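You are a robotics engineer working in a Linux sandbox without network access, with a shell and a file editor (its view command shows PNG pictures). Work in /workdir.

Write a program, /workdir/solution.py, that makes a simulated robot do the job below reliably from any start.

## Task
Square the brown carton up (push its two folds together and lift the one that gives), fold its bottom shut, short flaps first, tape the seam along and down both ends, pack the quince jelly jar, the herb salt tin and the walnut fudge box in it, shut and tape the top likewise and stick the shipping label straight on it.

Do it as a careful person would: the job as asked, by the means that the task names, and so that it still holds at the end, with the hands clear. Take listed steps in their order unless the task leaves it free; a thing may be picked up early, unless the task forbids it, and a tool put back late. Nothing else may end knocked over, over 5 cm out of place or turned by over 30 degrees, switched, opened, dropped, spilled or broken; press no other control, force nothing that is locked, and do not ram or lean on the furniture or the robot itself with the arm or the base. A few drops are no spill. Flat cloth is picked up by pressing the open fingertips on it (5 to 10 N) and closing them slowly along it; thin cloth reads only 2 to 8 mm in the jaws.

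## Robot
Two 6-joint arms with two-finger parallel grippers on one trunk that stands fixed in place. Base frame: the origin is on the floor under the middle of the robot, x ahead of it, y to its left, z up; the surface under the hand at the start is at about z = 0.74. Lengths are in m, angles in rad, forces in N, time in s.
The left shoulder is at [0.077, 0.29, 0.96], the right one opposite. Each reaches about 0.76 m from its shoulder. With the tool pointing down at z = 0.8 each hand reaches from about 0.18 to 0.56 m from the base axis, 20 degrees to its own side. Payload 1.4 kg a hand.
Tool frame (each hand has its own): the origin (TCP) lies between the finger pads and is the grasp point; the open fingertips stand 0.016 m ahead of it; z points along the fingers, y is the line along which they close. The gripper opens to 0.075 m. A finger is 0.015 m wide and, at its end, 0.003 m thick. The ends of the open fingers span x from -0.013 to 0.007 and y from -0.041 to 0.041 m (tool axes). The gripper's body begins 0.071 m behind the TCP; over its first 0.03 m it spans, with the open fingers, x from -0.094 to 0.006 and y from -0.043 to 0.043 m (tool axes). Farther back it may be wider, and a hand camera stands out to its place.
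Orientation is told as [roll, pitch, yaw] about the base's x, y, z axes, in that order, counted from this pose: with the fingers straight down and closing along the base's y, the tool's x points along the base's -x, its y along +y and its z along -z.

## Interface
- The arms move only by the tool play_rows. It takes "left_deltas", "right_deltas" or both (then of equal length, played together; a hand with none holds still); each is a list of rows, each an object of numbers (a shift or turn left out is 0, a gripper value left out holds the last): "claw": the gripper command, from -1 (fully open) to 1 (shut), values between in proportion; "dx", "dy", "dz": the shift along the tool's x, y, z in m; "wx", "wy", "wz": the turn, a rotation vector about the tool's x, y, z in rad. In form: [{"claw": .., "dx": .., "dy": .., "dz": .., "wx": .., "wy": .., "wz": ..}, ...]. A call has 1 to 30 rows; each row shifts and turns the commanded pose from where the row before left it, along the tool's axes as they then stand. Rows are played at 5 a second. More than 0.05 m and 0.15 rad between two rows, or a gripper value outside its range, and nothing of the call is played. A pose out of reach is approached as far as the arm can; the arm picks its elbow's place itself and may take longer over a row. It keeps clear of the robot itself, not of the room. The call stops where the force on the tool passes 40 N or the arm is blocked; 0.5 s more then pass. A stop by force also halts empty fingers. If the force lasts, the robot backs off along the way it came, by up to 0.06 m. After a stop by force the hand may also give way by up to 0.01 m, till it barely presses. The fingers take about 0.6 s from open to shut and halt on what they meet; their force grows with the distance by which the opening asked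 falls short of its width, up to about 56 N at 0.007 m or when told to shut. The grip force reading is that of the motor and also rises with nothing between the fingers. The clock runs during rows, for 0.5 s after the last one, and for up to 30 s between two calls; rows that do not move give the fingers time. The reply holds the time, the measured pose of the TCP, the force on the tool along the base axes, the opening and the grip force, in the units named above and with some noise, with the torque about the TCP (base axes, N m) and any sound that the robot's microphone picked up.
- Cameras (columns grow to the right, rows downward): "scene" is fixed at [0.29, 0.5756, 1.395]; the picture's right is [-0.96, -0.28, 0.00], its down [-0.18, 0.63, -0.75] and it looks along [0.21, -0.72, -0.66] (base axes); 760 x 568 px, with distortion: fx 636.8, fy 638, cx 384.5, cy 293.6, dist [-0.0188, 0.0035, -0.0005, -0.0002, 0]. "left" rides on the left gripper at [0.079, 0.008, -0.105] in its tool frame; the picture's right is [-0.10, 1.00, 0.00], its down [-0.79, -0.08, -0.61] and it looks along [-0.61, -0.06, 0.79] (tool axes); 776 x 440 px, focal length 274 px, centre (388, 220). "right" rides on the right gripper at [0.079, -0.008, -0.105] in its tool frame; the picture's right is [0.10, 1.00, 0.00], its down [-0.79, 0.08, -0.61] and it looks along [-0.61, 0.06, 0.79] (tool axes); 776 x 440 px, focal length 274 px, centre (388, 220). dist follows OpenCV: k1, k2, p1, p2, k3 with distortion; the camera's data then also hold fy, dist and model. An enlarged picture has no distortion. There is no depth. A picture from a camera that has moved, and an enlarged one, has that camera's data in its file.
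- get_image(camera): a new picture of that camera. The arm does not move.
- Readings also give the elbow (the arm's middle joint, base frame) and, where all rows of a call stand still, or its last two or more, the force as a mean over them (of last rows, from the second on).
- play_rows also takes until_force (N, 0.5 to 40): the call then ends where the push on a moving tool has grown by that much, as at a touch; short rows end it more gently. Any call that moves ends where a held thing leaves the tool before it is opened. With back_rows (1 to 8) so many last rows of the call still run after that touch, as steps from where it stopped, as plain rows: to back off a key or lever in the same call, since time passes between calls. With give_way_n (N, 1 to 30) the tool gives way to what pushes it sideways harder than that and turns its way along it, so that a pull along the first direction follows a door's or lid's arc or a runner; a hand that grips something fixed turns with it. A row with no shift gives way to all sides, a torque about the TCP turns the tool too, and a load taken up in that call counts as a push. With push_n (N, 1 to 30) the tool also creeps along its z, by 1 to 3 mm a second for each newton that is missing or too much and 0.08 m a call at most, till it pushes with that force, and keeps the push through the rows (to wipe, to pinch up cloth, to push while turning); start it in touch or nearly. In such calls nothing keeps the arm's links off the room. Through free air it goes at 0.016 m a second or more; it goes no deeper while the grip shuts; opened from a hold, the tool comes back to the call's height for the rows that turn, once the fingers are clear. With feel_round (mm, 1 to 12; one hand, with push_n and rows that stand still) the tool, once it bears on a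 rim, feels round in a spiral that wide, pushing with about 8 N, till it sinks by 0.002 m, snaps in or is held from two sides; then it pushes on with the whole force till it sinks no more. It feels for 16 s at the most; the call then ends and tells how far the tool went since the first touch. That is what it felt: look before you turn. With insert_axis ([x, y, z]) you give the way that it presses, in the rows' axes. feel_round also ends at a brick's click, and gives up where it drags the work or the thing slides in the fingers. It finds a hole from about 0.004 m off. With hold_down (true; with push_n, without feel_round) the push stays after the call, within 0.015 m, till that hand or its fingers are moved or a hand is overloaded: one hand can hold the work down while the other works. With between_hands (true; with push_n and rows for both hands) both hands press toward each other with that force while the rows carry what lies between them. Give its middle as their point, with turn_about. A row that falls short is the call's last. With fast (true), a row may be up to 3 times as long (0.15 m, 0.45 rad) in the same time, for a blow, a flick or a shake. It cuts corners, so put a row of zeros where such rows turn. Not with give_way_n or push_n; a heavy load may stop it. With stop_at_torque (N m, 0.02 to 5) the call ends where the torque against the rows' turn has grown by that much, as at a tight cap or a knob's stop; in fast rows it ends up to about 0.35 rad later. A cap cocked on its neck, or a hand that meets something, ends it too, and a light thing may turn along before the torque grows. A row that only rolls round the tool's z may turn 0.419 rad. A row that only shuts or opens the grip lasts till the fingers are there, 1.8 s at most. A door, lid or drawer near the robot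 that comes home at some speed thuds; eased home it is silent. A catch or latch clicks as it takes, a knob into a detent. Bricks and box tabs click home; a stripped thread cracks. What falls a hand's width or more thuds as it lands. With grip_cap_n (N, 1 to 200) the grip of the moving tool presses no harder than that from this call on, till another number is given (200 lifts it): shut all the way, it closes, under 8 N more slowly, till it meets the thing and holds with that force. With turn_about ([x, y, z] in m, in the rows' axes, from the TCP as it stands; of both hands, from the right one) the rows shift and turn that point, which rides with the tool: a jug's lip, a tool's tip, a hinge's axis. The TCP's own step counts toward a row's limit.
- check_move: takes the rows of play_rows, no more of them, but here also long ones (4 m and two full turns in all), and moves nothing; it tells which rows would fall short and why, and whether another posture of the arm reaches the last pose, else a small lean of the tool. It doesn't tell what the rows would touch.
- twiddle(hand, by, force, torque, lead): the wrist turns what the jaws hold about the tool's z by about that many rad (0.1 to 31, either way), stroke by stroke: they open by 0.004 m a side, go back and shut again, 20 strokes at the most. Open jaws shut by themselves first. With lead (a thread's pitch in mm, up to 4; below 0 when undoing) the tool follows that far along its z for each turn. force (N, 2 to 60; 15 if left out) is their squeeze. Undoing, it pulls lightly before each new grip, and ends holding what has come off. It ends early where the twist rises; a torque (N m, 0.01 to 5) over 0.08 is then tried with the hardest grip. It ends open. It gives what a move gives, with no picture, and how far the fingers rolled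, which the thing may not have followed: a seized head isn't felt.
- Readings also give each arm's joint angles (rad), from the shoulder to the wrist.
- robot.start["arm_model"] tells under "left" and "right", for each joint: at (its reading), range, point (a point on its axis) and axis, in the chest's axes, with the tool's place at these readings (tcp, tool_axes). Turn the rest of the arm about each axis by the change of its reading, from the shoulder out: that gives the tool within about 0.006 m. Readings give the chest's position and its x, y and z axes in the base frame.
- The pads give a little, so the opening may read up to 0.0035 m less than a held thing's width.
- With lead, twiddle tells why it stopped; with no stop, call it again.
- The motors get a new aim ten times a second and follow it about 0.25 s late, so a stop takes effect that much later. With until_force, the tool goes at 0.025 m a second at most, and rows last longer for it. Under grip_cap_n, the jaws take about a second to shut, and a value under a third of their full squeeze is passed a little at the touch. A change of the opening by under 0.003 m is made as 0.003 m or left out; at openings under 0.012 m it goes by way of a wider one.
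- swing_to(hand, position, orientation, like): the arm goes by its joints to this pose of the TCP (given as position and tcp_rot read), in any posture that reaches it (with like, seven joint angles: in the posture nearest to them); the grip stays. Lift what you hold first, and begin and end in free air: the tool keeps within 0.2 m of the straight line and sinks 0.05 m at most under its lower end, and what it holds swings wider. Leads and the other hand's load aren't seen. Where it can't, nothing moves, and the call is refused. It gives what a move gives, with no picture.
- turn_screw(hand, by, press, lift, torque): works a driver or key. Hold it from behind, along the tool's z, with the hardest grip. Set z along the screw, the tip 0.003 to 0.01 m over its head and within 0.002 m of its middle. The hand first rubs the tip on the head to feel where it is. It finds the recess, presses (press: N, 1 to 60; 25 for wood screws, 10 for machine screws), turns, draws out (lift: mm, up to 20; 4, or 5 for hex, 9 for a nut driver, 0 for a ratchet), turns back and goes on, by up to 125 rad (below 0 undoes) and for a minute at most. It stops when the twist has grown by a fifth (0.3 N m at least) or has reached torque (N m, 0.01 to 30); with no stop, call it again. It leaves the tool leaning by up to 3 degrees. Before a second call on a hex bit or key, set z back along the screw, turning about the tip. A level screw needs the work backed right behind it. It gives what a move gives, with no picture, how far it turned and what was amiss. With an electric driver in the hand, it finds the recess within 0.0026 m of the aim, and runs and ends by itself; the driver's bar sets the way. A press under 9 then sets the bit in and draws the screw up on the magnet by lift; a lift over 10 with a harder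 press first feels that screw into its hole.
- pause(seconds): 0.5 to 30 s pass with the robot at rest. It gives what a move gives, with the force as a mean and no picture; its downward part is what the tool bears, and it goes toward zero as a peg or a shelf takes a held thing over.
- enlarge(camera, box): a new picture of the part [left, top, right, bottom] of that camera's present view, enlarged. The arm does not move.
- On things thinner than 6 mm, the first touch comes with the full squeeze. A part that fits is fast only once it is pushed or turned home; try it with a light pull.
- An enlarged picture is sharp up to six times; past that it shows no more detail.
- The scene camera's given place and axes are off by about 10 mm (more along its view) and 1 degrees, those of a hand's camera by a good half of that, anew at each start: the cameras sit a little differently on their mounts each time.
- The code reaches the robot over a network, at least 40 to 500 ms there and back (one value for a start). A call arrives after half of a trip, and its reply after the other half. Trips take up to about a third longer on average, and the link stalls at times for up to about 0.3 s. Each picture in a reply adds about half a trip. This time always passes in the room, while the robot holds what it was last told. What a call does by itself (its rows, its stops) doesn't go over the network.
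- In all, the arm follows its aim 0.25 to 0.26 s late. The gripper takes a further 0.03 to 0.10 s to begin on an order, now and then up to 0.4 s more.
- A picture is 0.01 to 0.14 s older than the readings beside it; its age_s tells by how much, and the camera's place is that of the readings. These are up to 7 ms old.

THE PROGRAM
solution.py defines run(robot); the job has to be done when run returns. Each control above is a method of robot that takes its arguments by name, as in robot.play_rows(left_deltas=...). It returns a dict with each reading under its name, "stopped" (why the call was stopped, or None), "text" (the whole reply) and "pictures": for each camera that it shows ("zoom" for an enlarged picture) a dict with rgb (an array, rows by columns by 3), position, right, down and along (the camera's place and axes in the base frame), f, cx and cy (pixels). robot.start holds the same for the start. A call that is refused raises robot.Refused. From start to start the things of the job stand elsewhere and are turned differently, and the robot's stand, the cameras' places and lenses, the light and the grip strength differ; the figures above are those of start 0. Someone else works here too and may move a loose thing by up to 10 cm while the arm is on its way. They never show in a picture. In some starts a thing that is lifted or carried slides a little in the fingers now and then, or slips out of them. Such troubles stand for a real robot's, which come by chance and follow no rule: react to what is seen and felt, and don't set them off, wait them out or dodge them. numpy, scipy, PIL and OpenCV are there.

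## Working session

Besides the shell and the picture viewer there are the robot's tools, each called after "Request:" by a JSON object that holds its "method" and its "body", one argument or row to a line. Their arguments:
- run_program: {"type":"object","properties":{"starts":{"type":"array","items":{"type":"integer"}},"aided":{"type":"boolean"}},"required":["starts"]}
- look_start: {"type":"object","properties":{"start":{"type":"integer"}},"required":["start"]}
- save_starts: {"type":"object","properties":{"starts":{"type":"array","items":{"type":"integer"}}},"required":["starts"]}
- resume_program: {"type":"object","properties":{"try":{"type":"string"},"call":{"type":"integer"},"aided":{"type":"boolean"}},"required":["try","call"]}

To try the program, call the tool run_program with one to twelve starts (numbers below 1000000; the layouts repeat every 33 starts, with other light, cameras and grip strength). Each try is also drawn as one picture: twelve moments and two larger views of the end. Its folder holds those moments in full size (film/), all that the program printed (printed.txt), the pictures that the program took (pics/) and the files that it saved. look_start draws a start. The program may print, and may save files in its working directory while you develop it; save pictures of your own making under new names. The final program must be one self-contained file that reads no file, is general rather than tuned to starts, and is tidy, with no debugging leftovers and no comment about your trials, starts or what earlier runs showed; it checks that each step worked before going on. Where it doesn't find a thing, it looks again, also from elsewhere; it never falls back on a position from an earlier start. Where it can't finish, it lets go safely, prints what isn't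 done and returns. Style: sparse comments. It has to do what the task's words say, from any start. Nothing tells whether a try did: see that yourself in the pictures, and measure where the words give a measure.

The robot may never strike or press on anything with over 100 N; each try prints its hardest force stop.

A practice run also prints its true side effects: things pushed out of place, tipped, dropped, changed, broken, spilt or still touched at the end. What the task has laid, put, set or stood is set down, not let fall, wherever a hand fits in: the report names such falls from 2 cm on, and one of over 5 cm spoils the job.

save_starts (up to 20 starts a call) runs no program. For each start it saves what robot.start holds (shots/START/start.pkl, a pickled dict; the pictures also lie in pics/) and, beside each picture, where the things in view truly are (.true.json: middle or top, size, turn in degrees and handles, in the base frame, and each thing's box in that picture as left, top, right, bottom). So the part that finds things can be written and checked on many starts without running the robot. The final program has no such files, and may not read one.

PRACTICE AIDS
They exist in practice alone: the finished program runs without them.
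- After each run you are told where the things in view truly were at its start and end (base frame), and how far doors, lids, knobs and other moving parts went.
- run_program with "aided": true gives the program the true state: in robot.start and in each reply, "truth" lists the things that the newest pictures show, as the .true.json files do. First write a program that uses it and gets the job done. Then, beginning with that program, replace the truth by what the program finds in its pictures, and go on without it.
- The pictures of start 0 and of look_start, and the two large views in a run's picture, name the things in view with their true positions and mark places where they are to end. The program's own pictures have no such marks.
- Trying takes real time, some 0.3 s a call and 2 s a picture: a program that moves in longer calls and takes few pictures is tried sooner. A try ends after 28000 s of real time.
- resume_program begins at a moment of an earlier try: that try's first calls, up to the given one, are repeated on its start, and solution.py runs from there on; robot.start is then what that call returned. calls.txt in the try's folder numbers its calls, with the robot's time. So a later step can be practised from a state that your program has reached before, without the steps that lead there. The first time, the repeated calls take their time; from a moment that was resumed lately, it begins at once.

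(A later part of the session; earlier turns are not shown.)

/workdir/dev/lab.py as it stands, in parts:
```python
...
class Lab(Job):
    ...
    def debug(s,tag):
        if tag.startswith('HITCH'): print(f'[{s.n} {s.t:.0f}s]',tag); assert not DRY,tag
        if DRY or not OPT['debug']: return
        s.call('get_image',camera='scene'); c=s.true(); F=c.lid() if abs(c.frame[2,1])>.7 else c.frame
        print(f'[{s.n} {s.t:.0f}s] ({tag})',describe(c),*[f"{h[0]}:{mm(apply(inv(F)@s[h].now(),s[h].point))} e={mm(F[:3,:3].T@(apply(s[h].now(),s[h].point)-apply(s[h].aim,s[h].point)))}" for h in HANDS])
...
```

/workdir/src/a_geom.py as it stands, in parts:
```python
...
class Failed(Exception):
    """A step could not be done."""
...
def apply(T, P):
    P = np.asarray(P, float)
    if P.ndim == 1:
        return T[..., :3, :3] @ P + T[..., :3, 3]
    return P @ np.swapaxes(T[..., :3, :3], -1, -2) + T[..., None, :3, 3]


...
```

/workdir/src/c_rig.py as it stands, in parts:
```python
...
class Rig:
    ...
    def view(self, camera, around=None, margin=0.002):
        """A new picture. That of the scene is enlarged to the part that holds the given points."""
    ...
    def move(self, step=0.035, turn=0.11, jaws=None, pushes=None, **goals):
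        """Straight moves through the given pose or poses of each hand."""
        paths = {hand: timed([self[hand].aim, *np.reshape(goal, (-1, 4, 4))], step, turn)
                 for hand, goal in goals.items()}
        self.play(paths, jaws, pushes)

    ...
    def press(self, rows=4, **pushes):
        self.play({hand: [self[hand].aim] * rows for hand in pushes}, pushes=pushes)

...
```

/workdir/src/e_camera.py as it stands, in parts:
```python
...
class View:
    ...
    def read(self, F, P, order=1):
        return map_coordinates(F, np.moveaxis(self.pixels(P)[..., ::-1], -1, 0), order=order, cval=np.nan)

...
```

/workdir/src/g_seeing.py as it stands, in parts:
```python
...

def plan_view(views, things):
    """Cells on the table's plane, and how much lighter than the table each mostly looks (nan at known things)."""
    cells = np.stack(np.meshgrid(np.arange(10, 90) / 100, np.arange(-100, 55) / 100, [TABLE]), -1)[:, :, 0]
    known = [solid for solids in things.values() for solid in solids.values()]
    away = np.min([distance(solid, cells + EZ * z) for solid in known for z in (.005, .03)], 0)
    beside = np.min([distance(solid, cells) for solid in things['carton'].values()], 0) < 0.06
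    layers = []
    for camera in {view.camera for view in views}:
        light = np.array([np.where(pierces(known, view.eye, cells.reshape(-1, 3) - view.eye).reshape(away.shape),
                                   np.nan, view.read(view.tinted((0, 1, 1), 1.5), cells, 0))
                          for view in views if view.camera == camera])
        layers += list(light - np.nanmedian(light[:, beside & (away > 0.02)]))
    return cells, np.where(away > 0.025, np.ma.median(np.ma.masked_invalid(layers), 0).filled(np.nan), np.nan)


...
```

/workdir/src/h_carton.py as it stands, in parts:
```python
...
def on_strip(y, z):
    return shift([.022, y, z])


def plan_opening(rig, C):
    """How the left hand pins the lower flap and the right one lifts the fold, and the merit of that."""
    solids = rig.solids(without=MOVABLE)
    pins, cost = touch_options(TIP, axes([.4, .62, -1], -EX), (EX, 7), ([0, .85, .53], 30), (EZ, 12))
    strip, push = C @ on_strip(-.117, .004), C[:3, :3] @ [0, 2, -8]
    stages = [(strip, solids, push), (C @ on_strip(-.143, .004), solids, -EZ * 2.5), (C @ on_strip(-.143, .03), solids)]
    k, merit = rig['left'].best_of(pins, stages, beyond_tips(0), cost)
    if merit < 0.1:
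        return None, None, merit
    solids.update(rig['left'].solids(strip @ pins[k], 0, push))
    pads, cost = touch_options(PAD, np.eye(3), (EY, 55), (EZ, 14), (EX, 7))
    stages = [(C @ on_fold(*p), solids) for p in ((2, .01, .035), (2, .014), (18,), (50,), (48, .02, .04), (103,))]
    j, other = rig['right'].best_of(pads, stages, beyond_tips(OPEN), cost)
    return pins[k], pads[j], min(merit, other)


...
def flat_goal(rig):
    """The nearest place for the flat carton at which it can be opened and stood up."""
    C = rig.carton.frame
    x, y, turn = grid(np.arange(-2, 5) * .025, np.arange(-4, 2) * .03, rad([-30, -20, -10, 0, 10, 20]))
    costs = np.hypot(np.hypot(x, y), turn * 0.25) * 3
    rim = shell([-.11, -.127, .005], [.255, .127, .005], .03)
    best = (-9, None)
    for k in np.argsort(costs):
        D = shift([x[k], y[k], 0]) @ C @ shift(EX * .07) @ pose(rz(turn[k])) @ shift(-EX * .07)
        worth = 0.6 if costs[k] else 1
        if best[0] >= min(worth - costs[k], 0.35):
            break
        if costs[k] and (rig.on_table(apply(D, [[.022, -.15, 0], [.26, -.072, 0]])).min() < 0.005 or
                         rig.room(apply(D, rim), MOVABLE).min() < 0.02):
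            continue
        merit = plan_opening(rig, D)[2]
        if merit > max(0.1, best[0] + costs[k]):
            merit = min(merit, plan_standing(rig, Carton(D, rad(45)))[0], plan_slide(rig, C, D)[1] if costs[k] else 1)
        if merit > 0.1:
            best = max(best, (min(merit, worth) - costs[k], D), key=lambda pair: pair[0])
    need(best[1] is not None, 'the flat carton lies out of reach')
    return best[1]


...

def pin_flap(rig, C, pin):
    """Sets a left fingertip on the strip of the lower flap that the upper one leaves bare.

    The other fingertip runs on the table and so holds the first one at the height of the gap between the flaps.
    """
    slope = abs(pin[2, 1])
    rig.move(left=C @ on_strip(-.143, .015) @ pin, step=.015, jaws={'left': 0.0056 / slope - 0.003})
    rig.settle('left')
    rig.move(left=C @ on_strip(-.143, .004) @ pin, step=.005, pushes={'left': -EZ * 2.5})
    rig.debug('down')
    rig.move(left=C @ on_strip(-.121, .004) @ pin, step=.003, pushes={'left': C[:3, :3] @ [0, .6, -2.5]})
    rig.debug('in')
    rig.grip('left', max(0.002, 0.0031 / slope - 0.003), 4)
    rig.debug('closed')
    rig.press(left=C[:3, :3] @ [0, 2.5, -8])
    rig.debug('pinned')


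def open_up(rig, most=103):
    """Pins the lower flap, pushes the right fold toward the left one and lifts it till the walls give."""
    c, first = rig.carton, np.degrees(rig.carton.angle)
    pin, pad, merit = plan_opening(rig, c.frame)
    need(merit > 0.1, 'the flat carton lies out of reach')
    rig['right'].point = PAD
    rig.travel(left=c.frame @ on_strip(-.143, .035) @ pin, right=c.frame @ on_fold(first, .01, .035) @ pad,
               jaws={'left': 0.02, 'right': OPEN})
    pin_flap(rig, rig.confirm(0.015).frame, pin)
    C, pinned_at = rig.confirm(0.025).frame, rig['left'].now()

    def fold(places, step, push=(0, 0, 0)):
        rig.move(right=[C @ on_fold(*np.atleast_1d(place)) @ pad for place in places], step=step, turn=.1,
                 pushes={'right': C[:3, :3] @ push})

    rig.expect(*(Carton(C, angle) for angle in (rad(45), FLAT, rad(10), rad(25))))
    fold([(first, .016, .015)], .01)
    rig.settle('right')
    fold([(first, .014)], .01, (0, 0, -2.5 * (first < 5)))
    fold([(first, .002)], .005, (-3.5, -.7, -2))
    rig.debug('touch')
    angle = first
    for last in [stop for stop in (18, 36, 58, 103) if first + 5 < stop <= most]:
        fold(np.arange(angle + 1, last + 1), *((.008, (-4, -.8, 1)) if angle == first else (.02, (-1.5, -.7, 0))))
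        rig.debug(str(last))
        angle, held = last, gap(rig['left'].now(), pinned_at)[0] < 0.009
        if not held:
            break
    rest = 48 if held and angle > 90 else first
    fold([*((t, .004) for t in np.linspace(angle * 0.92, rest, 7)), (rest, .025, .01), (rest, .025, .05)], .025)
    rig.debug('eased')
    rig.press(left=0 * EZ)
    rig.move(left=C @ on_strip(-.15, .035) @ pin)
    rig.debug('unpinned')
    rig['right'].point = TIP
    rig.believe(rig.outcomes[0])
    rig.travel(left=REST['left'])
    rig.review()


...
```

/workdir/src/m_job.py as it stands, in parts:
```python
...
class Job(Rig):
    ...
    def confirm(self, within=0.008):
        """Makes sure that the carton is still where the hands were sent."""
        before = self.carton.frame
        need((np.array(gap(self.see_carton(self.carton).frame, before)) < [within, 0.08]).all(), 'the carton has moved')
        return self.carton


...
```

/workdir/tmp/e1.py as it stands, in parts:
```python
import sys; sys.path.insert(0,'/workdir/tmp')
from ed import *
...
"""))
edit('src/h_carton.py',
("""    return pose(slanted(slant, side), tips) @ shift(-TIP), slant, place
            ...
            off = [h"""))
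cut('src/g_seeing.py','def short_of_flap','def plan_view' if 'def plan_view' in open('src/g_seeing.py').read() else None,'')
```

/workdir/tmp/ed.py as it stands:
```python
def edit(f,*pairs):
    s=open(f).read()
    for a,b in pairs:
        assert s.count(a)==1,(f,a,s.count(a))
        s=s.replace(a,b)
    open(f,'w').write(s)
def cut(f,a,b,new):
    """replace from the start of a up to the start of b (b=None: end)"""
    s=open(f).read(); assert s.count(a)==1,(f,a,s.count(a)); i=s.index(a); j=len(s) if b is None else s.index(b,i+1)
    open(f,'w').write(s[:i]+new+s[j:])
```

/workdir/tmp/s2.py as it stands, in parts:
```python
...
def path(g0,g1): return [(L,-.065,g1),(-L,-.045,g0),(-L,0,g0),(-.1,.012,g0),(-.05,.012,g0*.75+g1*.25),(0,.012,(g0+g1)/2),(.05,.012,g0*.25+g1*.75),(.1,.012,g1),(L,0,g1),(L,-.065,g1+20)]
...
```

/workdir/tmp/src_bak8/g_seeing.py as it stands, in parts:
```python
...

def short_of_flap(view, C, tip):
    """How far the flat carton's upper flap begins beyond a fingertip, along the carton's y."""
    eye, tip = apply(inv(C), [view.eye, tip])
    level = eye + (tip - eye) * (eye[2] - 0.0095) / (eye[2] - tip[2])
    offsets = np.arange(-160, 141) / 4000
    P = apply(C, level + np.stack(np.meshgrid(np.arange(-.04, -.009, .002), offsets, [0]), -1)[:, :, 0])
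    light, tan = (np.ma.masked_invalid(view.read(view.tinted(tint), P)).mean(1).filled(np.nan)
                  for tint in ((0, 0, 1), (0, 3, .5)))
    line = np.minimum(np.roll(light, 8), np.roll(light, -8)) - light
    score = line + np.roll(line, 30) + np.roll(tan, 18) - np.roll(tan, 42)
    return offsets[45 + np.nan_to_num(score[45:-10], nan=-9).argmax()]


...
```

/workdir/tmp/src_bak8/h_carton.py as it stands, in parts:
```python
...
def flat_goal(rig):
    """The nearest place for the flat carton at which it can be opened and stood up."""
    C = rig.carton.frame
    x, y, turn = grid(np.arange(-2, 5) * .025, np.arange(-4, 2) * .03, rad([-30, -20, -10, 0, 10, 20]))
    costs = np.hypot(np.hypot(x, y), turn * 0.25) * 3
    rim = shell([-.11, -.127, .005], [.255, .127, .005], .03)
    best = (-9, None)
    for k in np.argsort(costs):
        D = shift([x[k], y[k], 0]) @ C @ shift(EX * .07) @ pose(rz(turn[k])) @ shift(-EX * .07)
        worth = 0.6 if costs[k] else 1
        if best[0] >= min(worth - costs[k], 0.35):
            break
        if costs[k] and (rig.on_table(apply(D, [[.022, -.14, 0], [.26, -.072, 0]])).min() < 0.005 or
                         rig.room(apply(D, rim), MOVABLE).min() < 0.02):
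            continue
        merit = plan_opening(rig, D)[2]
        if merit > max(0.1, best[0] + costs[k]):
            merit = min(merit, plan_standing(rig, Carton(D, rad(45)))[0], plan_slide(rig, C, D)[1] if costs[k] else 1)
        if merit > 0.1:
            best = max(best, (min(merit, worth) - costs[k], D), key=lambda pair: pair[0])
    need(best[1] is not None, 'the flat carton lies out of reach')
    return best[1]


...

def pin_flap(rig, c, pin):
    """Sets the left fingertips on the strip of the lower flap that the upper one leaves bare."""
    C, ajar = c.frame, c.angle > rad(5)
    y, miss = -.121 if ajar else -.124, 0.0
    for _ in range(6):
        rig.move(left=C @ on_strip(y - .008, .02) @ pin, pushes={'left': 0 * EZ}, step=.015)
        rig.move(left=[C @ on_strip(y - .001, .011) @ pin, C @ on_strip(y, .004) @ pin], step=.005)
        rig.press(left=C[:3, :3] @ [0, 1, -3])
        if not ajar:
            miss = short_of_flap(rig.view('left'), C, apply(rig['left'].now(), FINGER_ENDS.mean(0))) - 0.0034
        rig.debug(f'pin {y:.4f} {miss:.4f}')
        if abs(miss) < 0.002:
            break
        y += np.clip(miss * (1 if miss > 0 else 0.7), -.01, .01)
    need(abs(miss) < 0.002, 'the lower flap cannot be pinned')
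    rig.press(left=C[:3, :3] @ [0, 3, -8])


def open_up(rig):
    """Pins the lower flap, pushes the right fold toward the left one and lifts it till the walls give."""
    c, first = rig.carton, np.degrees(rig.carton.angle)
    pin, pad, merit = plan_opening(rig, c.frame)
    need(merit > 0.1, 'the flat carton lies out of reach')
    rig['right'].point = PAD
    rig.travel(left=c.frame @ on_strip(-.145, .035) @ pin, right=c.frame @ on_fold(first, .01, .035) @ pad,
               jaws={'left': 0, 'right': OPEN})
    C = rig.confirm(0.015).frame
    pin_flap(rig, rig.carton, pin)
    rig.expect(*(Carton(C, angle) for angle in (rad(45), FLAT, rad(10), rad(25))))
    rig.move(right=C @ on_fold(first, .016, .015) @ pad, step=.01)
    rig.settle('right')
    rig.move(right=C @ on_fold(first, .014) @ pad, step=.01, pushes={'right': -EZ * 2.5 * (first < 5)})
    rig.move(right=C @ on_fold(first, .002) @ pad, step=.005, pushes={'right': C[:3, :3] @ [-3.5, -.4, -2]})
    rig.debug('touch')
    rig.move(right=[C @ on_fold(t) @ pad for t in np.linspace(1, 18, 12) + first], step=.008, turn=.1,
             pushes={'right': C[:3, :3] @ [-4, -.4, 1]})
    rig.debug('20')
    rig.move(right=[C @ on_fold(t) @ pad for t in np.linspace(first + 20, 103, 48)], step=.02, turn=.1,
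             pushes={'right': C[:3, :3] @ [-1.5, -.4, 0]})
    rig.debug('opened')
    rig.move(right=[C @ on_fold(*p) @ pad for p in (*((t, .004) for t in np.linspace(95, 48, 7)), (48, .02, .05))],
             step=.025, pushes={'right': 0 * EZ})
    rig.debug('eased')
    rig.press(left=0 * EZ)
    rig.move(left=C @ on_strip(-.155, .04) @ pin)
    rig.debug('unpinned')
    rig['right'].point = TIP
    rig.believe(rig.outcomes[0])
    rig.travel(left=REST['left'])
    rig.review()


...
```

```bash
cd /workdir; for r in 083 085; do for d in runs/${r}_start*; do echo "== $d"; grep -E "\((20|opened)\)" $d/log.txt | head -6 | sed -E 's/\[ *[0-9]+ +-?[0-9]+ +[0-9]+\] //' | cut -c1-140; done; done 2>/dev/null | head -110
```

```text
== runs/083_start34
[176 318s] (20) yaw=-117 up=-0.00 wall=16.3  l:[  29 -128    5] e=[-4  5  1] r:[251 -75  46] e=[ 3  7 -2]
[178 322s] (opened) yaw=-117 up=0.02 wall=97.0  l:[  32 -128    6] e=[-7  5  1] r:[ 98 -81 133] e=[ 0 -1  3]
== runs/083_start38
[105 202s] (20) yaw=-76 up=-0.00 wall=18.0  l:[  29 -124    4] e=[1 3 0] r:[246 -70  48] e=[3 5 0]
[107 206s] (opened) yaw=-75 up=-0.00 wall=103.1 rb=6 l:[  29 -125    3] e=[1 4 0] r:[ 82 -80 132] e=[-5 -4  3]
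== runs/083_start44
[97 194s] (20) yaw=-82 up=-0.00 wall=17.3  l:[  23 -127    4] e=[-1 -1  0] r:[248 -69  48] e=[7 9 0]
[99 197s] (opened) yaw=-73 up=-0.00 wall=11.0  l:[  39 -135    1] e=[-9  9 -3] r:[ 106 -104  131] e=[-8 -2  2]
== runs/083_start46
[72 138s] (20) yaw=-115 up=0.00 wall=16.4  l:[  25 -122    7] e=[-1  5  3] r:[249 -73  44] e=[ 6  6 -3]
[74 141s] (opened) yaw=-115 up=0.03 wall=99.4  l:[  26 -122    9] e=[-5  6  3] r:[ 93 -82 135] e=[ 3 -7  5]
== runs/083_start47
[87 168s] (20) yaw=-78 up=-0.00 wall=19.6  l:[  23 -126    2] e=[-1 -1 -2] r:[242 -70  48] e=[3 5 0]
[89 172s] (opened) yaw=-77 up=0.01 wall=101.6  l:[  23 -127    2] e=[-4  2 -2] r:[ 86 -77 131] e=[-1  0  1]
== runs/083_start48
[96 182s] (20) yaw=-115 up=0.00 wall=16.1  l:[  26 -123    6] e=[1 4 2] r:[246 -75  43] e=[ 4  2 -4]
[98 185s] (opened) yaw=-114 up=-0.00 wall=99.9  l:[  28 -124    6] e=[-4  6  2] r:[ 91 -80 130] e=[-1  0  0]
== runs/083_start49
[103 189s] (20) yaw=-98 up=-0.00 wall=19.4  l:[  26 -126    5] e=[4 2 2] r:[240 -74  47] e=[ 2  2 -1]
[105 192s] (opened) yaw=-97 up=0.00 wall=102.7  l:[  26 -126    5] e=[3 3 2] r:[ 82 -78 130] e=[ 1 -2  0]
== runs/083_start54
[83 155s] (20) yaw=-62 up=-0.00 wall=19.2  l:[  21 -127    7] e=[ 0 -2  3] r:[239 -75  48] e=[2 1 0]
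[85 158s] (opened) yaw=-61 up=-0.00 wall=102.4 rb=3 l:[  21 -128    7] e=[ 0 -1  3] r:[ 81 -78 128] e=[ 1 -2 -1]
== runs/083_start55
[148 244s] (20) yaw=-71 up=-0.00 wall=18.3  l:[  25 -123    7] e=[2 0 3] r:[248 -71  49] e=[8 4 1]
[150 248s] (opened) yaw=-70 up=0.00 wall=104.1 rb=3 l:[  26 -124    7] e=[1 2 3] r:[ 82 -82 128] e=[-2 -5 -1]
== runs/083_start58
[91 166s] (20) yaw=-59 up=-0.00 wall=17.1  l:[  22 -128    3] e=[-4  0  0] r:[244 -72  46] e=[ 3  4 -2]
[93 169s] (opened) yaw=-58 up=-0.00 wall=100.9 rb=9 l:[  22 -128    4] e=[-5  2  0] r:[ 81 -79 134] e=[-5 -2  4]
== runs/085_start33
[72 159s] (20) yaw=-75 up=-0.00 wall=19.4  l:[  25 -125    5] e=[-1  6  2] r:[242 -89  46] e=[-1 -1 -1]
[74 163s] (opened) yaw=-75 up=-0.00 wall=100.6 rb=4 l:[  25 -125    6] e=[-2  8  2] r:[ 86 -90 131] e=[-1 -6  2]
== runs/085_start35
[92 163s] (20) yaw=-93 up=0.47 wall=2.0 fb=-3 lb=4 l:[  26 -122    9] e=[2 8 7] r:[251 -71   9] e=[ 10   5 -14]
[144 232s] (20) yaw=-110 up=-0.00 wall=20.5  l:[  23 -124    5] e=[0 7 1] r:[238 -79  49] e=[0 4 0]
[146 236s] (opened) yaw=-109 up=0.00 wall=101.1 rb=3 l:[  23 -124    5] e=[-2  9  1] r:[ 86 -85 132] e=[2 0 3]
== runs/085_start36
[83 178s] (20) yaw=-89 up=-0.00 wall=18.4  l:[  25 -125    6] e=[3 1 2] r:[243 -72  45] e=[ 5  4 -2]
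[85 182s] (opened) yaw=-98 up=0.02 wall=42.5  l:[ 132 -122  -28] e=[-16  14  -1] r:[214 -71  93] e=[11  2 -2]
== runs/085_start37
[125 223s] (20) yaw=-86 up=0.00 wall=20.6  l:[  24 -129    6] e=[1 5 3] r:[237 -77  49] e=[-2  3  1]
[127 227s] (opened) yaw=-85 up=0.00 wall=101.3 rb=4 l:[  24 -130    7] e=[0 7 3] r:[ 84 -82 130] e=[ 1 -2  1]
== runs/085_start39
[98 211s] (20) yaw=-116 up=-0.00 wall=17.2  l:[  26 -122    4] e=[-3  5  1] r:[246 -77  46] e=[ 0  4 -1]
[100 215s] (opened) yaw=-115 up=-0.00 wall=99.0  l:[  29 -123    5] e=[-5  7  1] r:[ 92 -80 132] e=[-2  0  2]
== runs/085_start40
[97 164s] (20) yaw=-111 up=-0.00 wall=20.0  l:[  22 -125    6] e=[-1  4  2] r:[238 -76  47] e=[ 0  3 -1]
[99 167s] (opened) yaw=-111 up=0.00 wall=102.7  l:[  22 -125    6] e=[-3  6  2] r:[ 84 -80 130] e=[1 0 1]
== runs/085_start41
[88 162s] (20) yaw=-106 up=0.00 wall=17.8  l:[  27 -124    4] e=[0 4 1] r:[245 -79  47] e=[ 0  7 -1]
[90 166s] (opened) yaw=-106 up=0.01 wall=99.9  l:[  28 -124    5] e=[-2  5  1] r:[ 88 -82 130] e=[-2  1  1]
== runs/085_start42
[72 170s] (20) yaw=-71 up=0.00 wall=2.0  l:[  49 -136    5] e=[2 1 2] r:[271 -88  49] e=[6 6 1]
[74 174s] (opened) yaw=-71 up=0.00 wall=2.0  l:[  46 -133    3] e=[-1  5 -1] r:[ 97 -92 130] e=[-9 -4  1]
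[125 252s] (20) yaw=-70 up=0.00 wall=17.0  l:[  30 -124    5] e=[3 1 2] r:[248 -73  51] e=[6 5 1]
[127 257s] (opened) yaw=-68 up=0.00 wall=2.0  l:[  32 -125    5] e=[0 5 2] r:[ 80 -87 130] e=[-10  -4   0]
[170 326s] (20) yaw=-68 up=0.00 wall=15.3  l:[  26 -124    5] e=[-1  0  2] r:[250 -68  46] e=[5 6 3]
[172 330s] (opened) yaw=-66 up=0.00 wall=2.1  l:[  26 -125    5] e=[-2  2  2] r:[ 78 -83 130] e=[-9 -4  0]
== runs/085_start43
[115 215s] (20) yaw=-103 up=0.56 wall=2.0  l:[  23 -125    9] e=[-4 13  0] r:[252 -76  13] e=[  7   6 -12]
[117 219s] (opened) yaw=-99 up=0.01 wall=2.1  l:[ 103 -137   -2] e=[-19  21  -3] r:[ 169 -116  129] e=[-7  0 -1]
== runs/085_start45
[90 172s] (20) yaw=-84 up=-0.00 wall=17.8  l:[  28 -132    2] e=[-1  8 -1] r:[242 -98  45] e=[-5 -3 -2]
[92 176s] (opened) yaw=-95 up=-0.02 wall=67.0  l:[ 112 -130   -3] e=[-5  9 -2] r:[163 -85 128] e=[-3 -8  2]
== runs/085_start50
[99 179s] (20) yaw=-74 up=-0.00 wall=21.1  l:[  24 -127    4] e=[0 2 1] r:[239 -81  48] e=[-2  0  1]
[101 182s] (opened) yaw=-73 up=0.00 wall=101.7 rb=4 l:[  24 -127    5] e=[-2  5  1] r:[ 84 -85 131] e=[-2 -3  2]
== runs/085_start51
[96 175s] (20) yaw=-81 up=0.00 wall=2.0  l:[  25 -126   12] e=[4 6 8] r:[210 -99  55] e=[-29  -9   7]
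[98 179s] (opened) yaw=-81 up=0.00 wall=2.0  l:[  25 -126   12] e=[4 6 8] r:[ 74 -86 130] e=[-7 -3  0]
[139 232s] (20) yaw=-79 up=-0.00 wall=2.0  l:[  25 -124   12] e=[2 6 8] r:[209 -94  55] e=[-29 -11   6]
[141 235s] (opened) yaw=-79 up=0.00 wall=2.0  l:[  25 -124   12] e=[2 6 8] r:[ 75 -84 129] e=[-6 -5 -1]
[168 272s] (20) yaw=-77 up=0.00 wall=2.0  l:[  26 -124   12] e=[3 5 8] r:[208 -90  55] e=[-29 -10   6]
[170 276s] (opened) yaw=-77 up=-0.00 wall=2.0  l:[  26 -124   12] e=[4 5 8] r:[ 72 -82 131] e=[-8 -5  1]
```

```bash
cd /workdir; cp -r src tmp/src_bak9; cat tmp/ed.py; cat > tmp/e90.py <<'EOF'
import sys; sys.path.insert(0,'/workdir/tmp')
from ed import *
old=open('/workdir/tmp/src_bak8/g_seeing.py').read()
a=old.index('def short_of_flap'); b=old.index('def plan_view')
edit('g_seeing',('def plan_view',old[a:b]+'def plan_view'))
cut('h_carton','def pin_flap','def open_up','''def pin_flap(rig, c, pin):
    """Sets the left fingertips on the strip of the lower flap that the upper one leaves bare."""
    C, ajar = c.frame, c.angle > rad(5)
    y, too_far = -.121 if ajar else -.124, 0.0
    for _ in range(7):
        rig.move(left=C @ on_strip(y - .008, .02) @ pin, pushes={'left': 0 * EZ}, step=.015)
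        rig.move(left=[C @ on_strip(y - .001, .011) @ pin, C @ on_strip(y, .004) @ pin], step=.005)
        rig.press(left=C[:3, :3] @ [0, 1, -3])
        T = rig['left'].now()
        miss = 0 if ajar else short_of_flap(rig.view('left'), C, apply(T, FINGER_ENDS.mean(0))) - 0.0034
        rig.debug(f'pin {y:.4f} {miss:.4f}')
        if apply(inv(C) @ T, TIP)[2] > 0.009:
            too_far, y = y, y - np.clip(-0.7 * miss, 0.002, 0.01)
        elif abs(miss) < 0.002 or 0 < miss < 0.004 and too_far - y < 0.0026:
            rig.press(left=C[:3, :3] @ [0, 3, -8])
            return
        else:
            y += np.clip(miss * (1 if miss > 0 else 0.7), -0.01, 0.01)
    raise Failed('the lower flap cannot be pinned')


''')
edit('h_carton',
 ("def open_up(rig, most=103):","def open_up(rig):"),
 ("if first + 5 < stop <= most]:","if stop > first + 5]:"),
 ("""    stages = [(strip, solids, push), (C @ on_strip(-.143, .004), solids, -EZ * 2.5), (C @ on_strip(-.143, .03), solids)]
""","""    stages = [(strip, solids, push), (C @ on_strip(-.145, .03), solids)]
"""),
 ("[[.022, -.15, 0], [.26","[[.022, -.14, 0], [.26"),
 ("""on_strip(-.143, .035) @ pin, right""","""on_strip(-.145, .035) @ pin, right"""),
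 ("""jaws={'left': 0.02, 'right': OPEN})
    pin_flap(rig, rig.confirm(0.015).frame, pin)
    C, pinned_at = rig.confirm(0.025).frame, rig['left'].now()
""","""jaws={'left': 0, 'right': OPEN})
    C = rig.confirm(0.015).frame
    pin_flap(rig, rig.carton, pin)
    pinned_at = rig['left'].now()
"""),
 ("""        angle, held = last, gap(rig['left'].now(), pinned_at)[0] < 0.009
""","""        angle = last
        held = gap(rig['left'].now(), pinned_at)[0] < 0.01 and gap(rig['right'].now(), rig['right'].aim)[0] < 0.016
"""),
 ("on_strip(-.15, .035) @ pin)","on_strip(-.155, .04) @ pin)"))
EOF
python tmp/e90.py && grep -n "def open_up" -A42 src/h_carton.py
```

```text
def edit(f,*pairs):
    s=open(f).read()
    for a,b in pairs:
        assert s.count(a)==1,(f,a,s.count(a))
        s=s.replace(a,b)
    open(f,'w').write(s)
def cut(f,a,b,new):
    """replace from the start of a up to the start of b (b=None: end)"""
    s=open(f).read(); assert s.count(a)==1,(f,a,s.count(a)); i=s.index(a); j=len(s) if b is None else s.index(b,i+1)
    open(f,'w').write(s[:i]+new+s[j:])Traceback (most recent call last):
  File "/workdir/tmp/e90.py", line 5, in <module>
    edit('g_seeing',('def plan_view',old[a:b]+'def plan_view'))
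    ~~~~^^^^^^^^^^^^^^^^^^^^^^^^^^^^^^^^^^^^^^^^^^^^^^^^^^^^^^^
  File "/workdir/tmp/ed.py", line 2, in edit
    s=open(f).read()
      ~~~~^^^
FileNotFoundError: [Errno 2] No such file or directory: 'g_seeing'
```

```bash
cd /workdir; cat src/g_seeing.py | sed -n 1,90p; cat src/e_camera.py | sed -n 60,175p
```

```text
# ---------------------------------------------------------------- seeing the things

# Weights on a view's colours under which each kind of surface stands out from the table by about 1.
CARDBOARD, LIT_CARDBOARD = (1, 4.4, .6), (0, 1.5, 1.2)
PURPLE, GOLD, GREEN, RED, LIGHT, DARK = (0, -1.5, 0), (-.5, 1.5, 1), (-2.5, .3, 0), (1, -1, 0), (0, -.5, 1), (0, 0, -1)
FLAT = rad(2)


def plate(T, lo, hi, z):
    return box(T, [*lo, z - 1e-4], [*hi, z])


def disc(T, radius, z):
    return cylinder(T, radius, z - 1e-4, z)


def flat_carton(x):
    panels = Carton(planar(*x), FLAT).panels()
    return [([plate(T, lo[:2], hi[:2], lo[2]) for name, T, lo, hi in panels if np.ravel(name)[0] in ('left', 'back')],
             LIT_CARDBOARD)]


def appearance(name):
    """The model of a loose thing, by its x, y and yaw."""
    def model(x):
        T = planar(*x)
        if name == 'box':
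            return [(list(solids_of(name, T).values()), PURPLE)]
        if name == 'jar':
            return [([disc(T, .0235, .073)], GOLD)]
        if name == 'tin':
            return [([disc(T, .0265, .059)], (0, 0, 1.3)), ([cylinder(T, .0255, 0, .04)], GREEN)]
        if name == 'gun':
            return [([box(T, [-.149, -.027, .014], [-.026, -.007, .044]), disc(T @ shift([.037, .008, 0]), .0365, .053)], RED)]
        return [([plate(T, -LABEL / 2, LABEL / 2, LABEL_HEIGHT)], LIGHT)]
    return model


SYMMETRY = {'box': np.pi, 'jar': 0, 'tin': 0, 'gun': 2 * np.pi, 'label': np.pi}


def find(views, name, middle, radius):
    """Looks for a thing all over a disc. Returns its x, y and yaw, and the share of its outline that is there."""
    model, step = appearance(name), 0.008
    yaws = np.arange(0, SYMMETRY[name] + 1e-6, rad(8 if name == 'gun' else 15))
    x = scan(views, model, [(*middle, yaw) for yaw in yaws], radius, step)[0]
    return fit(views, model, x, (.02, .02, .2 if SYMMETRY[name] else 1e-6))[:2]


def find_flat(views):
    """The flat carton's x, y and yaw; the slots between its flaps tell which way round it lies."""
    def sheet(x):
        return [([plate(planar(*x), [-.177, -.125], [.177, .125], .01)], CARDBOARD)]

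    def slot_darkness(x):
        P = np.stack(np.meshgrid(np.arange(.02, .06, .002), np.arange(.065, .11, .005), [.011]), -1)[:, :, 0]
        light = np.array([view.read(view.colour[..., 2], apply(planar(*x), P * [1, end, 1])).mean(0)
                          for view in views for end in ENDS.values()])
        return np.nansum(np.median(light, 1) - light.min(1))

    x, score = scan(views[::2], sheet, [(.45, -.17, yaw) for yaw in rad(np.arange(0, 180, 8))], 0.3, 0.016)
    need(score > 0.3, 'the flat carton is not to be seen')
    x = fit(views, sheet, x, (.03, .03, .2), (.02, .012))[0]
    ways = [np.r_[x[:2] - rz(yaw)[:2, 0] * SHORT / 2, yaw] for yaw in (x[2], x[2] - np.pi)]
    return fit(views, flat_carton, max(ways, key=slot_darkness), (.03, .03, .2))[0]


def fit_carton(views, c, radius):
    """Fits the carton's place and folds. Returns it, the share of its outline that is there, and the error left."""
    middle, flat = c.middle(), c.angle == FLAT
    loose = [(name, end) for name in CREASE for end in ENDS if not flat and c.flaps.get((name, end)) != np.pi / 2]
    stiff = flat or len(loose) < 8
    spread = [.02, .02, .15, 1e-4 if flat else .02 if stiff else .15, *(.2 if end == 'bottom' else .06 for _, end in loose)]

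    def shaped(x):
        return c.but(planar(*x[:3], 0) @ shift(-middle * [1, 1, 0]) @ c.frame, c.angle + x[3] * (not flat),
                     {key: c.flaps.get(key, 0) + bend for key, bend in zip(loose, x[4:])})

    def model(x):
        s = shaped(x)
        return flat_carton([*s.frame[:2, 3], heading(s.frame[:3, 0])]) if flat else [(list(s.solids().values()), CARDBOARD)]

    x = np.r_[middle[:2], np.zeros(len(spread) - 2)]
    if radius:
        x = scan(views, model, [x + turn * np.eye(len(x))[2] for turn in rad(np.arange(-40, 41, 8))], radius, 0.01)[0]
    x, share, errors = fit(views, model, x, spread, (.02, .012, .008, .005, .004))
    return shaped(x), share, np.linalg.norm(errors[:4] * [1, 1, .1, .07])


def plan_view(views, things):
        hidden = cv2.dilate(hidden.reshape(len(set(rows)), -1).astype(np.uint8), np.ones((3, 3)))
        self.free = cv2.resize(hidden, (width, height), interpolation=cv2.INTER_NEAREST) == 0
        red, green, blue = np.log(cv2.GaussianBlur(self.rgb.astype(np.float32), (0, 0), 0.6) + 4).transpose(2, 0, 1)
        self.colour = np.dstack([red - green, green - blue, (red + green + blue) / 3])
        self.colour[~self.free] = np.nan

    @property
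    def eye(self):
        return self.T[:3, 3]

    def rays(self, pixels):
        return np.c_[(pixels - self.centre) / self.f, np.ones(len(pixels))]

    def pixels(self, P):
        Y = (P - self.eye) @ self.T[:3, :3]
        return np.where(Y[..., 2:] > 0.02, Y[..., :2] / np.maximum(Y[..., 2:], 0.02) * self.f + self.centre, -99)

    def pixel_size(self, P):
        return np.linalg.norm(P - self.eye, axis=-1) / self.f

    def tinted(self, tint, blur=0.0):
        F = self.colour @ np.float32(tint)
        if blur > 0.8:
            weight = cv2.GaussianBlur(self.free.astype(np.float32), (0, 0), blur)
            F = np.where(self.free, cv2.GaussianBlur(np.nan_to_num(F), (0, 0), blur) / (weight + 1e-6), np.nan)
        return F

    def read(self, F, P, order=1):
        return map_coordinates(F, np.moveaxis(self.pixels(P)[..., ::-1], -1, 0), order=order, cval=np.nan)

    def edges(self, solids, tint, reach):
        """Outline points in view, their ways out, solids, and how far out the tint drops (nan where it doesn't)."""
        P, side, owner = outline(solids, self.eye, 0.006)
        if not len(P):
            return P, side, owner, np.zeros(0)
        half = np.maximum(reach / 5, 1.6 * self.pixel_size(P))[:, None, None]
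        F = self.tinted(tint, 0.35 * np.median(half[:, 0, 0] / self.pixel_size(P)))
        across = np.linspace(-reach, reach, 25)
        line = P[:, None] + across[:, None] * side[:, None]
        along = unit(np.cross(side, P - self.eye))[:, None] * 0.0015
        drop = sum(self.read(F, line + k * along - half * side[:, None]) -
                   self.read(F, line + k * along + half * side[:, None]) for k in (-1, 0, 1)) / 3
        seen = np.isfinite(drop[:, 9:16]).all(1)
        drop = drop[seen]
        k = np.clip(np.nan_to_num(np.minimum(drop, 1 + drop / 9) * (1 - 0.4 * (across / reach) ** 2)).argmax(1), 3, 21)
        near = np.take_along_axis(drop, k[:, None] + np.arange(-3, 4), 1)
        peak = np.nan_to_num(near).argmax(1)
        a, b, c = np.take_along_axis(near, np.clip(peak, 1, 5)[:, None] + np.arange(-1, 2), 1).T
        offset = across[k + peak - 3] + (a - c) / np.minimum(a - 2 * b + c, -1e-9) * reach / 24
        return P[seen], side[seen], owner[seen], np.where((b > 0.35) & (b >= a) & (b >= c), offset, np.nan)


def scan(views, model, guesses, radius, step):
    """The best of the guesses (x, y, ...), each shifted all over a disc, and how much of its outline is there.

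    model(guess) lists the parts of a thing, each as its solids and the tint under which they stand out.
    """
    dx, dy = grid(*[np.arange(-round(radius / step), round(radius / step) + 1) * step] * 2)
    shifts = np.c_[dx, dy, 0 * dx][np.hypot(dx, dy) <= radius + 1e-6]
    middle = np.r_[guesses[0][:2], TABLE]
    maps = [[view.tinted(tint, 0.35 * step / view.pixel_size(middle)) for view in views]
            for _, tint in model(guesses[0])]
    best = (-1, guesses[0])
    for x in guesses:
        found, seen = 0, 25
        for (solids, _), pictures in zip(model(x), maps):
            for view, F in zip(views, pictures):
                P, side, _ = (part[::1 + len(part) // 40] for part in outline(solids, view.eye, 0.008))
                inner, outer = (view.read(F, P + s * step * side + shifts[:, None], 0) for s in (-0.9, 0.9))
                drop = np.clip(inner - outer, -0.5, 1) - 0.6 * np.clip(np.abs(inner - outer) - 3, 0, 1)
                found, seen = found + np.nansum(drop, 1), seen + np.isfinite(drop).sum(1)
        k = np.argmax(found / seen)
        if (found / seen)[k] > best[0]:
            best = ((found / seen)[k], np.r_[x[:2] + shifts[k, :2], x[2:]])
    return best[1], best[0]


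def fit(views, model, x, spread, reaches=(.012, .008, .004, .003)):
    """Fits a model's outline to the views. Returns its numbers, the share of outline found, and their errors."""
    x, first, prior = np.array(x, float), np.array(x, float), np.array(spread) ** -2.0
    for reach in reaches:
        slopes, offsets, weights = [], [], []
        for (solids, tint), *others in zip(model(x), *(model(x + d) for d in np.eye(len(x)) * 1e-5)):
            moves = [inv(np.array([s[0] for s in other])) @ np.array([s[0] for s in solids]) for other, _ in others]
            for view in views:
                P, side, owner, offset = view.edges(solids, tint, reach)
                slopes.append(np.array([((M[owner, :3, :3] @ P[..., None])[..., 0] + M[owner, :3, 3] - P) * side
                                        for M in moves]).sum(-1).T / 1e-5)
                offsets.append(offset)
                weights.append(np.full(len(P), 0.0012 ** -2 * 8 / (30 + len(P))))
        J, offset, weight = np.vstack(slopes), np.concatenate(offsets), np.concatenate(weights)
        weight, offset = np.where(np.isfinite(offset), weight, 0), np.nan_to_num(offset, nan=1.0)
        step = np.zeros(len(x))
        for _ in range(6):
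            w = weight / (1 + ((offset - J @ step) / (reach / 3 + 0.0005)) ** 2) ** 2
            H = J.T @ (J * w[:, None]) + np.diag(prior)
            step = np.linalg.solve(H, J.T @ (w * offset) + prior * (first - x))
        x = x + step
    share = (np.abs(offset - J @ step) < 0.0025).sum() / (len(offset) + 5)
    return x, share, np.sqrt(np.diag(np.linalg.inv(H)))


def view_pose(rig, hand, target, direction, distance, spread=24):
    """A free pose from which the hand's camera sees the target, beside the fingers, along about that direction."""
    arm = rig[hand]
    sight = axes(direction, [.3, .5, .1])
    sights, cost = variants(sight, (sight[:, 0], spread), (sight[:, 1], spread), weight=0.6)
    sights, cost = sights[::3], cost[::3]
    u, v, roll = grid((-.5, 0, .5), (-.45, -.25), rad(np.arange(0, 360, 20)))
    inside = rz(roll) @ np.array([axes([a, b, 1], EX).T for a, b in zip(u, v)])
    cameras = pose(sights[:, None] @ inside, (target - sights[:, :, 2] * distance)[:, None])
    options = cameras.reshape(-1, 4, 4) @ inv(arm.mount @ arm.lens)
    cost = (cost[:, None] + abs(u) * 0.2).ravel()
    cost += 0.05 * np.abs(arm.angles(options) - arm.angles(arm.aim)).max(1) + 9 * (options[:, 0, 3] < 0.23)
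    points = np.vstack([hand_points(OPEN), arm.load])
    return options[arm.select('look', options, [(np.eye(4), rig.solids(hand))], points, cost, 0.03)]
```

```bash
cd /workdir; sed -i "s/edit('g_seeing'/edit('src\/g_seeing.py'/; s/cut('h_carton'/cut('src\/h_carton.py'/; s/edit('h_carton'/edit('src\/h_carton.py'/" tmp/e90.py; python tmp/e90.py && grep -n "def open_up" -A42 src/h_carton.py; cat tmp/v2.py; cat tmp/t1.py; grep -vE "TEXT" runs/085_start36/log.txt | sed -n '/opened/,$p' | cut -c1-250 | head -30
```

```text
130:def open_up(rig):
131-    """Pins the lower flap, pushes the right fold toward the left one and lifts it till the walls give."""
132-    c, first = rig.carton, np.degrees(rig.carton.angle)
133-    pin, pad, merit = plan_opening(rig, c.frame)
134-    need(merit > 0.1, 'the flat carton lies out of reach')
135-    rig['right'].point = PAD
136-    rig.travel(left=c.frame @ on_strip(-.145, .035) @ pin, right=c.frame @ on_fold(first, .01, .035) @ pad,
137-               jaws={'left': 0, 'right': OPEN})
138-    C = rig.confirm(0.015).frame
139-    pin_flap(rig, rig.carton, pin)
140-    pinned_at = rig['left'].now()
141-
142-    def fold(places, step, push=(0, 0, 0)):
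143-        rig.move(right=[C @ on_fold(*np.atleast_1d(place)) @ pad for place in places], step=step, turn=.1,
144-                 pushes={'right': C[:3, :3] @ push})
145-
146-    rig.expect(*(Carton(C, angle) for angle in (rad(45), FLAT, rad(10), rad(25))))
147-    fold([(first, .016, .015)], .01)
148-    rig.settle('right')
149-    fold([(first, .014)], .01, (0, 0, -2.5 * (first < 5)))
150-    fold([(first, .002)], .005, (-3.5, -.7, -2))
151-    rig.debug('touch')
152-    angle = first
153-    for last in [stop for stop in (18, 36, 58, 103) if stop > first + 5]:
154-        fold(np.arange(angle + 1, last + 1), *((.008, (-4, -.8, 1)) if angle == first else (.02, (-1.5, -.7, 0))))
155-        rig.debug(str(last))
156-        angle = last
157-        held = gap(rig['left'].now(), pinned_at)[0] < 0.01 and gap(rig['right'].now(), rig['right'].aim)[0] < 0.016
158-        if not held:
159-            break
160-    rest = 48 if held and angle > 90 else first
161-    fold([*((t, .004) for t in np.linspace(angle * 0.92, rest, 7)), (rest, .025, .01), (rest, .025, .05)], .025)
162-    rig.debug('eased')
163-    rig.press(left=0 * EZ)
164-    rig.move(left=C @ on_strip(-.155, .04) @ pin)
165-    rig.debug('unpinned')
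166-    rig['right'].point = TIP
167-    rig.believe(rig.outcomes[0])
168-    rig.travel(left=REST['left'])
169-    rig.review()
170-
171-
172-def slanted(slant, side):
"""offline tracker evaluation: python tmp/v2.py 'glob' every 'code;code' ..."""
import sys,os; os.environ['OMP_NUM_THREADS']='1'; os.environ['OPENBLAS_NUM_THREADS']='1'; sys.path.insert(0,'/workdir/tmp'); sys.path.insert(0,'/workdir/dev')
from lab import *
import lab,multiprocessing
cv2.setNumThreads(1)
def first(views):
    out=[]
    for v in views:
        if out and 'slr'.index(v.camera[0])<='slr'.index(out[-1].camera[0]): break
        out.append(v)
    return out
def err(c,t):
    d=abs(wrap(heading(c.frame[:3,0])-heading(t.frame[:3,0]),np.pi))
    return np.linalg.norm((c.middle()-t.middle())[:2])*1000,deg(d),deg(abs(c.angle-t.angle))
def one(a):
    f,code=a; exec(code,lab.__dict__)
    views,guesses,radius,t=pickle.load(open(f,'rb')); views=first(views)
    if t.angle<.1: return None
    g=min(guesses,key=lambda g:gap(g.frame,t.frame)[1]+abs(g.angle-t.angle))
    c,s,e=lab.fit_carton(views,g,0); out=[*err(c,t),s,e*1000]
    R=np.random.default_rng(int(f[-7:-4])); a=R.uniform(0,7); r=R.uniform(.025,.08); m=g.middle()*[1,1,0]
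    w=g.but(shift(m+[r*np.cos(a),r*np.sin(a),0])@pose(rz(R.normal()*.15))@shift(-m)@g.frame)
    c,s,e=lab.fit_carton(views,w,0); out+=[*err(c,t),s,e*1000]
    if os.environ.get('SCAN'): c,s,e=lab.fit_carton(views,w,.13); out+=[*err(c,t),s,e*1000]
    return f,''.join(v.camera[0] for v in views),out
if __name__=='__main__':
    fs=sorted(glob.glob(sys.argv[1]))[::int(sys.argv[2])]
    for code in sys.argv[3:]:
        t0=time.time()
        with multiprocessing.Pool(2) as p: res=[r for r in p.map(one,[(f,code) for f in fs]) if r]
        A=np.array([r[2] for r in res]); ok=(A[:,0]<6)&(A[:,1]<3.5)&(A[:,2]<5); wrong=(A[:,5]>10)|(A[:,6]>6)|(A[:,7]>9)
        print(code,len(A),f'{time.time()-t0:.0f}s'); print('  err',np.percentile(A[:,0],[50,90,98]).round(1),np.percentile(A[:,1],[50,90,98]).round(1),np.percentile(A[:,2],[50,90,98]).round(1),'ok',ok.sum(),'share ok',np.percentile(A[ok,3],[0,5,25,50]).round(2),'wrong',wrong.sum(),np.percentile(A[wrong,8],[50,75,95,100]).round(2))
        if A.shape[1]>10: w2=(A[:,10]>10)|(A[:,11]>6)|(A[:,12]>9); print('  scan wrong',w2.sum(),[(r[0][9:-4],r[1],np.round(r[2][10:14],2).tolist()) for r,k in zip(res,w2) if k][:12])
        print('  bad',[(r[0][9:-4],r[1],np.round(r[2][:5],1).tolist()) for r,k in zip(res,ok) if not k][:12])
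import sys; sys.path.insert(0,'/workdir/tmp'); sys.path.insert(0,'/workdir/dev')
from lab import *
from mont import mont
def draw(v,solids,tint,reach=.004,im=None):
    im=np.ascontiguousarray(v.rgb[...,::-1]).copy() if im is None else im
    im[~v.free]=im[~v.free]//2+np.array([60,0,0],np.uint8)
    P,side,_,off=v.edges(list(solids.values()),tint,reach)
    for p,o in zip(v.pixels(P),off):
        cv2.circle(im,(int(p[0]*8),int(p[1]*8)),14,(0,0,255) if np.isnan(o) else (0,255,0) if abs(o)<.0025 else (0,255,255),-1,cv2.LINE_AA,3)
    return im,off
if __name__=='__main__':
    ims=[]
    for a in sys.argv[2:]:
        views,guesses,radius,t=pickle.load(open(f'runs/{sys.argv[1]}/fit_{a}.pkl','rb'))
        for v in views[:4]:
            im,off=draw(v,t.solids(),CARDBOARD); ims.append(cv2.resize(im,(776,int(776*im.shape[0]/im.shape[1])))[:500]); print(a,v.camera,len(off),np.isfinite(off).sum(),(abs(off)<.0025).sum())
    mont(ims,2,'/workdir/tmp/m.png',.9)
[85 182s] (opened) [ 466 -112  822] yaw=-98 up=0.02 wall=42.5  l:[ 132 -122  -28] e=[-16  14  -1] r:[214 -71  93] e=[11  2 -2]
[87 185s] (eased) [ 469 -138  762] yaw=-96 up=0.00 wall=11.4  l:[ 126 -129    5] e=[-15  14  -3] r:[308 -71 173] e=[ 1 -1  0]
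[90 189s] (unpinned) [ 469 -138  762] yaw=-96 up=0.00 wall=11.4  l:[ 138 -172   45] e=[-2  2  1] r:[308 -71 173] e=[ 1 -1  1]
[103 221s] HITCH the carton is not to be seen as it should stand
[104 221s] (HITCH the carton is not to be seen as it should stand) [ 469 -138  762] yaw=-96 up=-0.00 wall=11.4  l:[-342 -283  324] e=[-1 -2  1] r:[273 -79 188] e=[ 0 -1  0]
FAILED 2 the carton is not to be seen as it should stand
```

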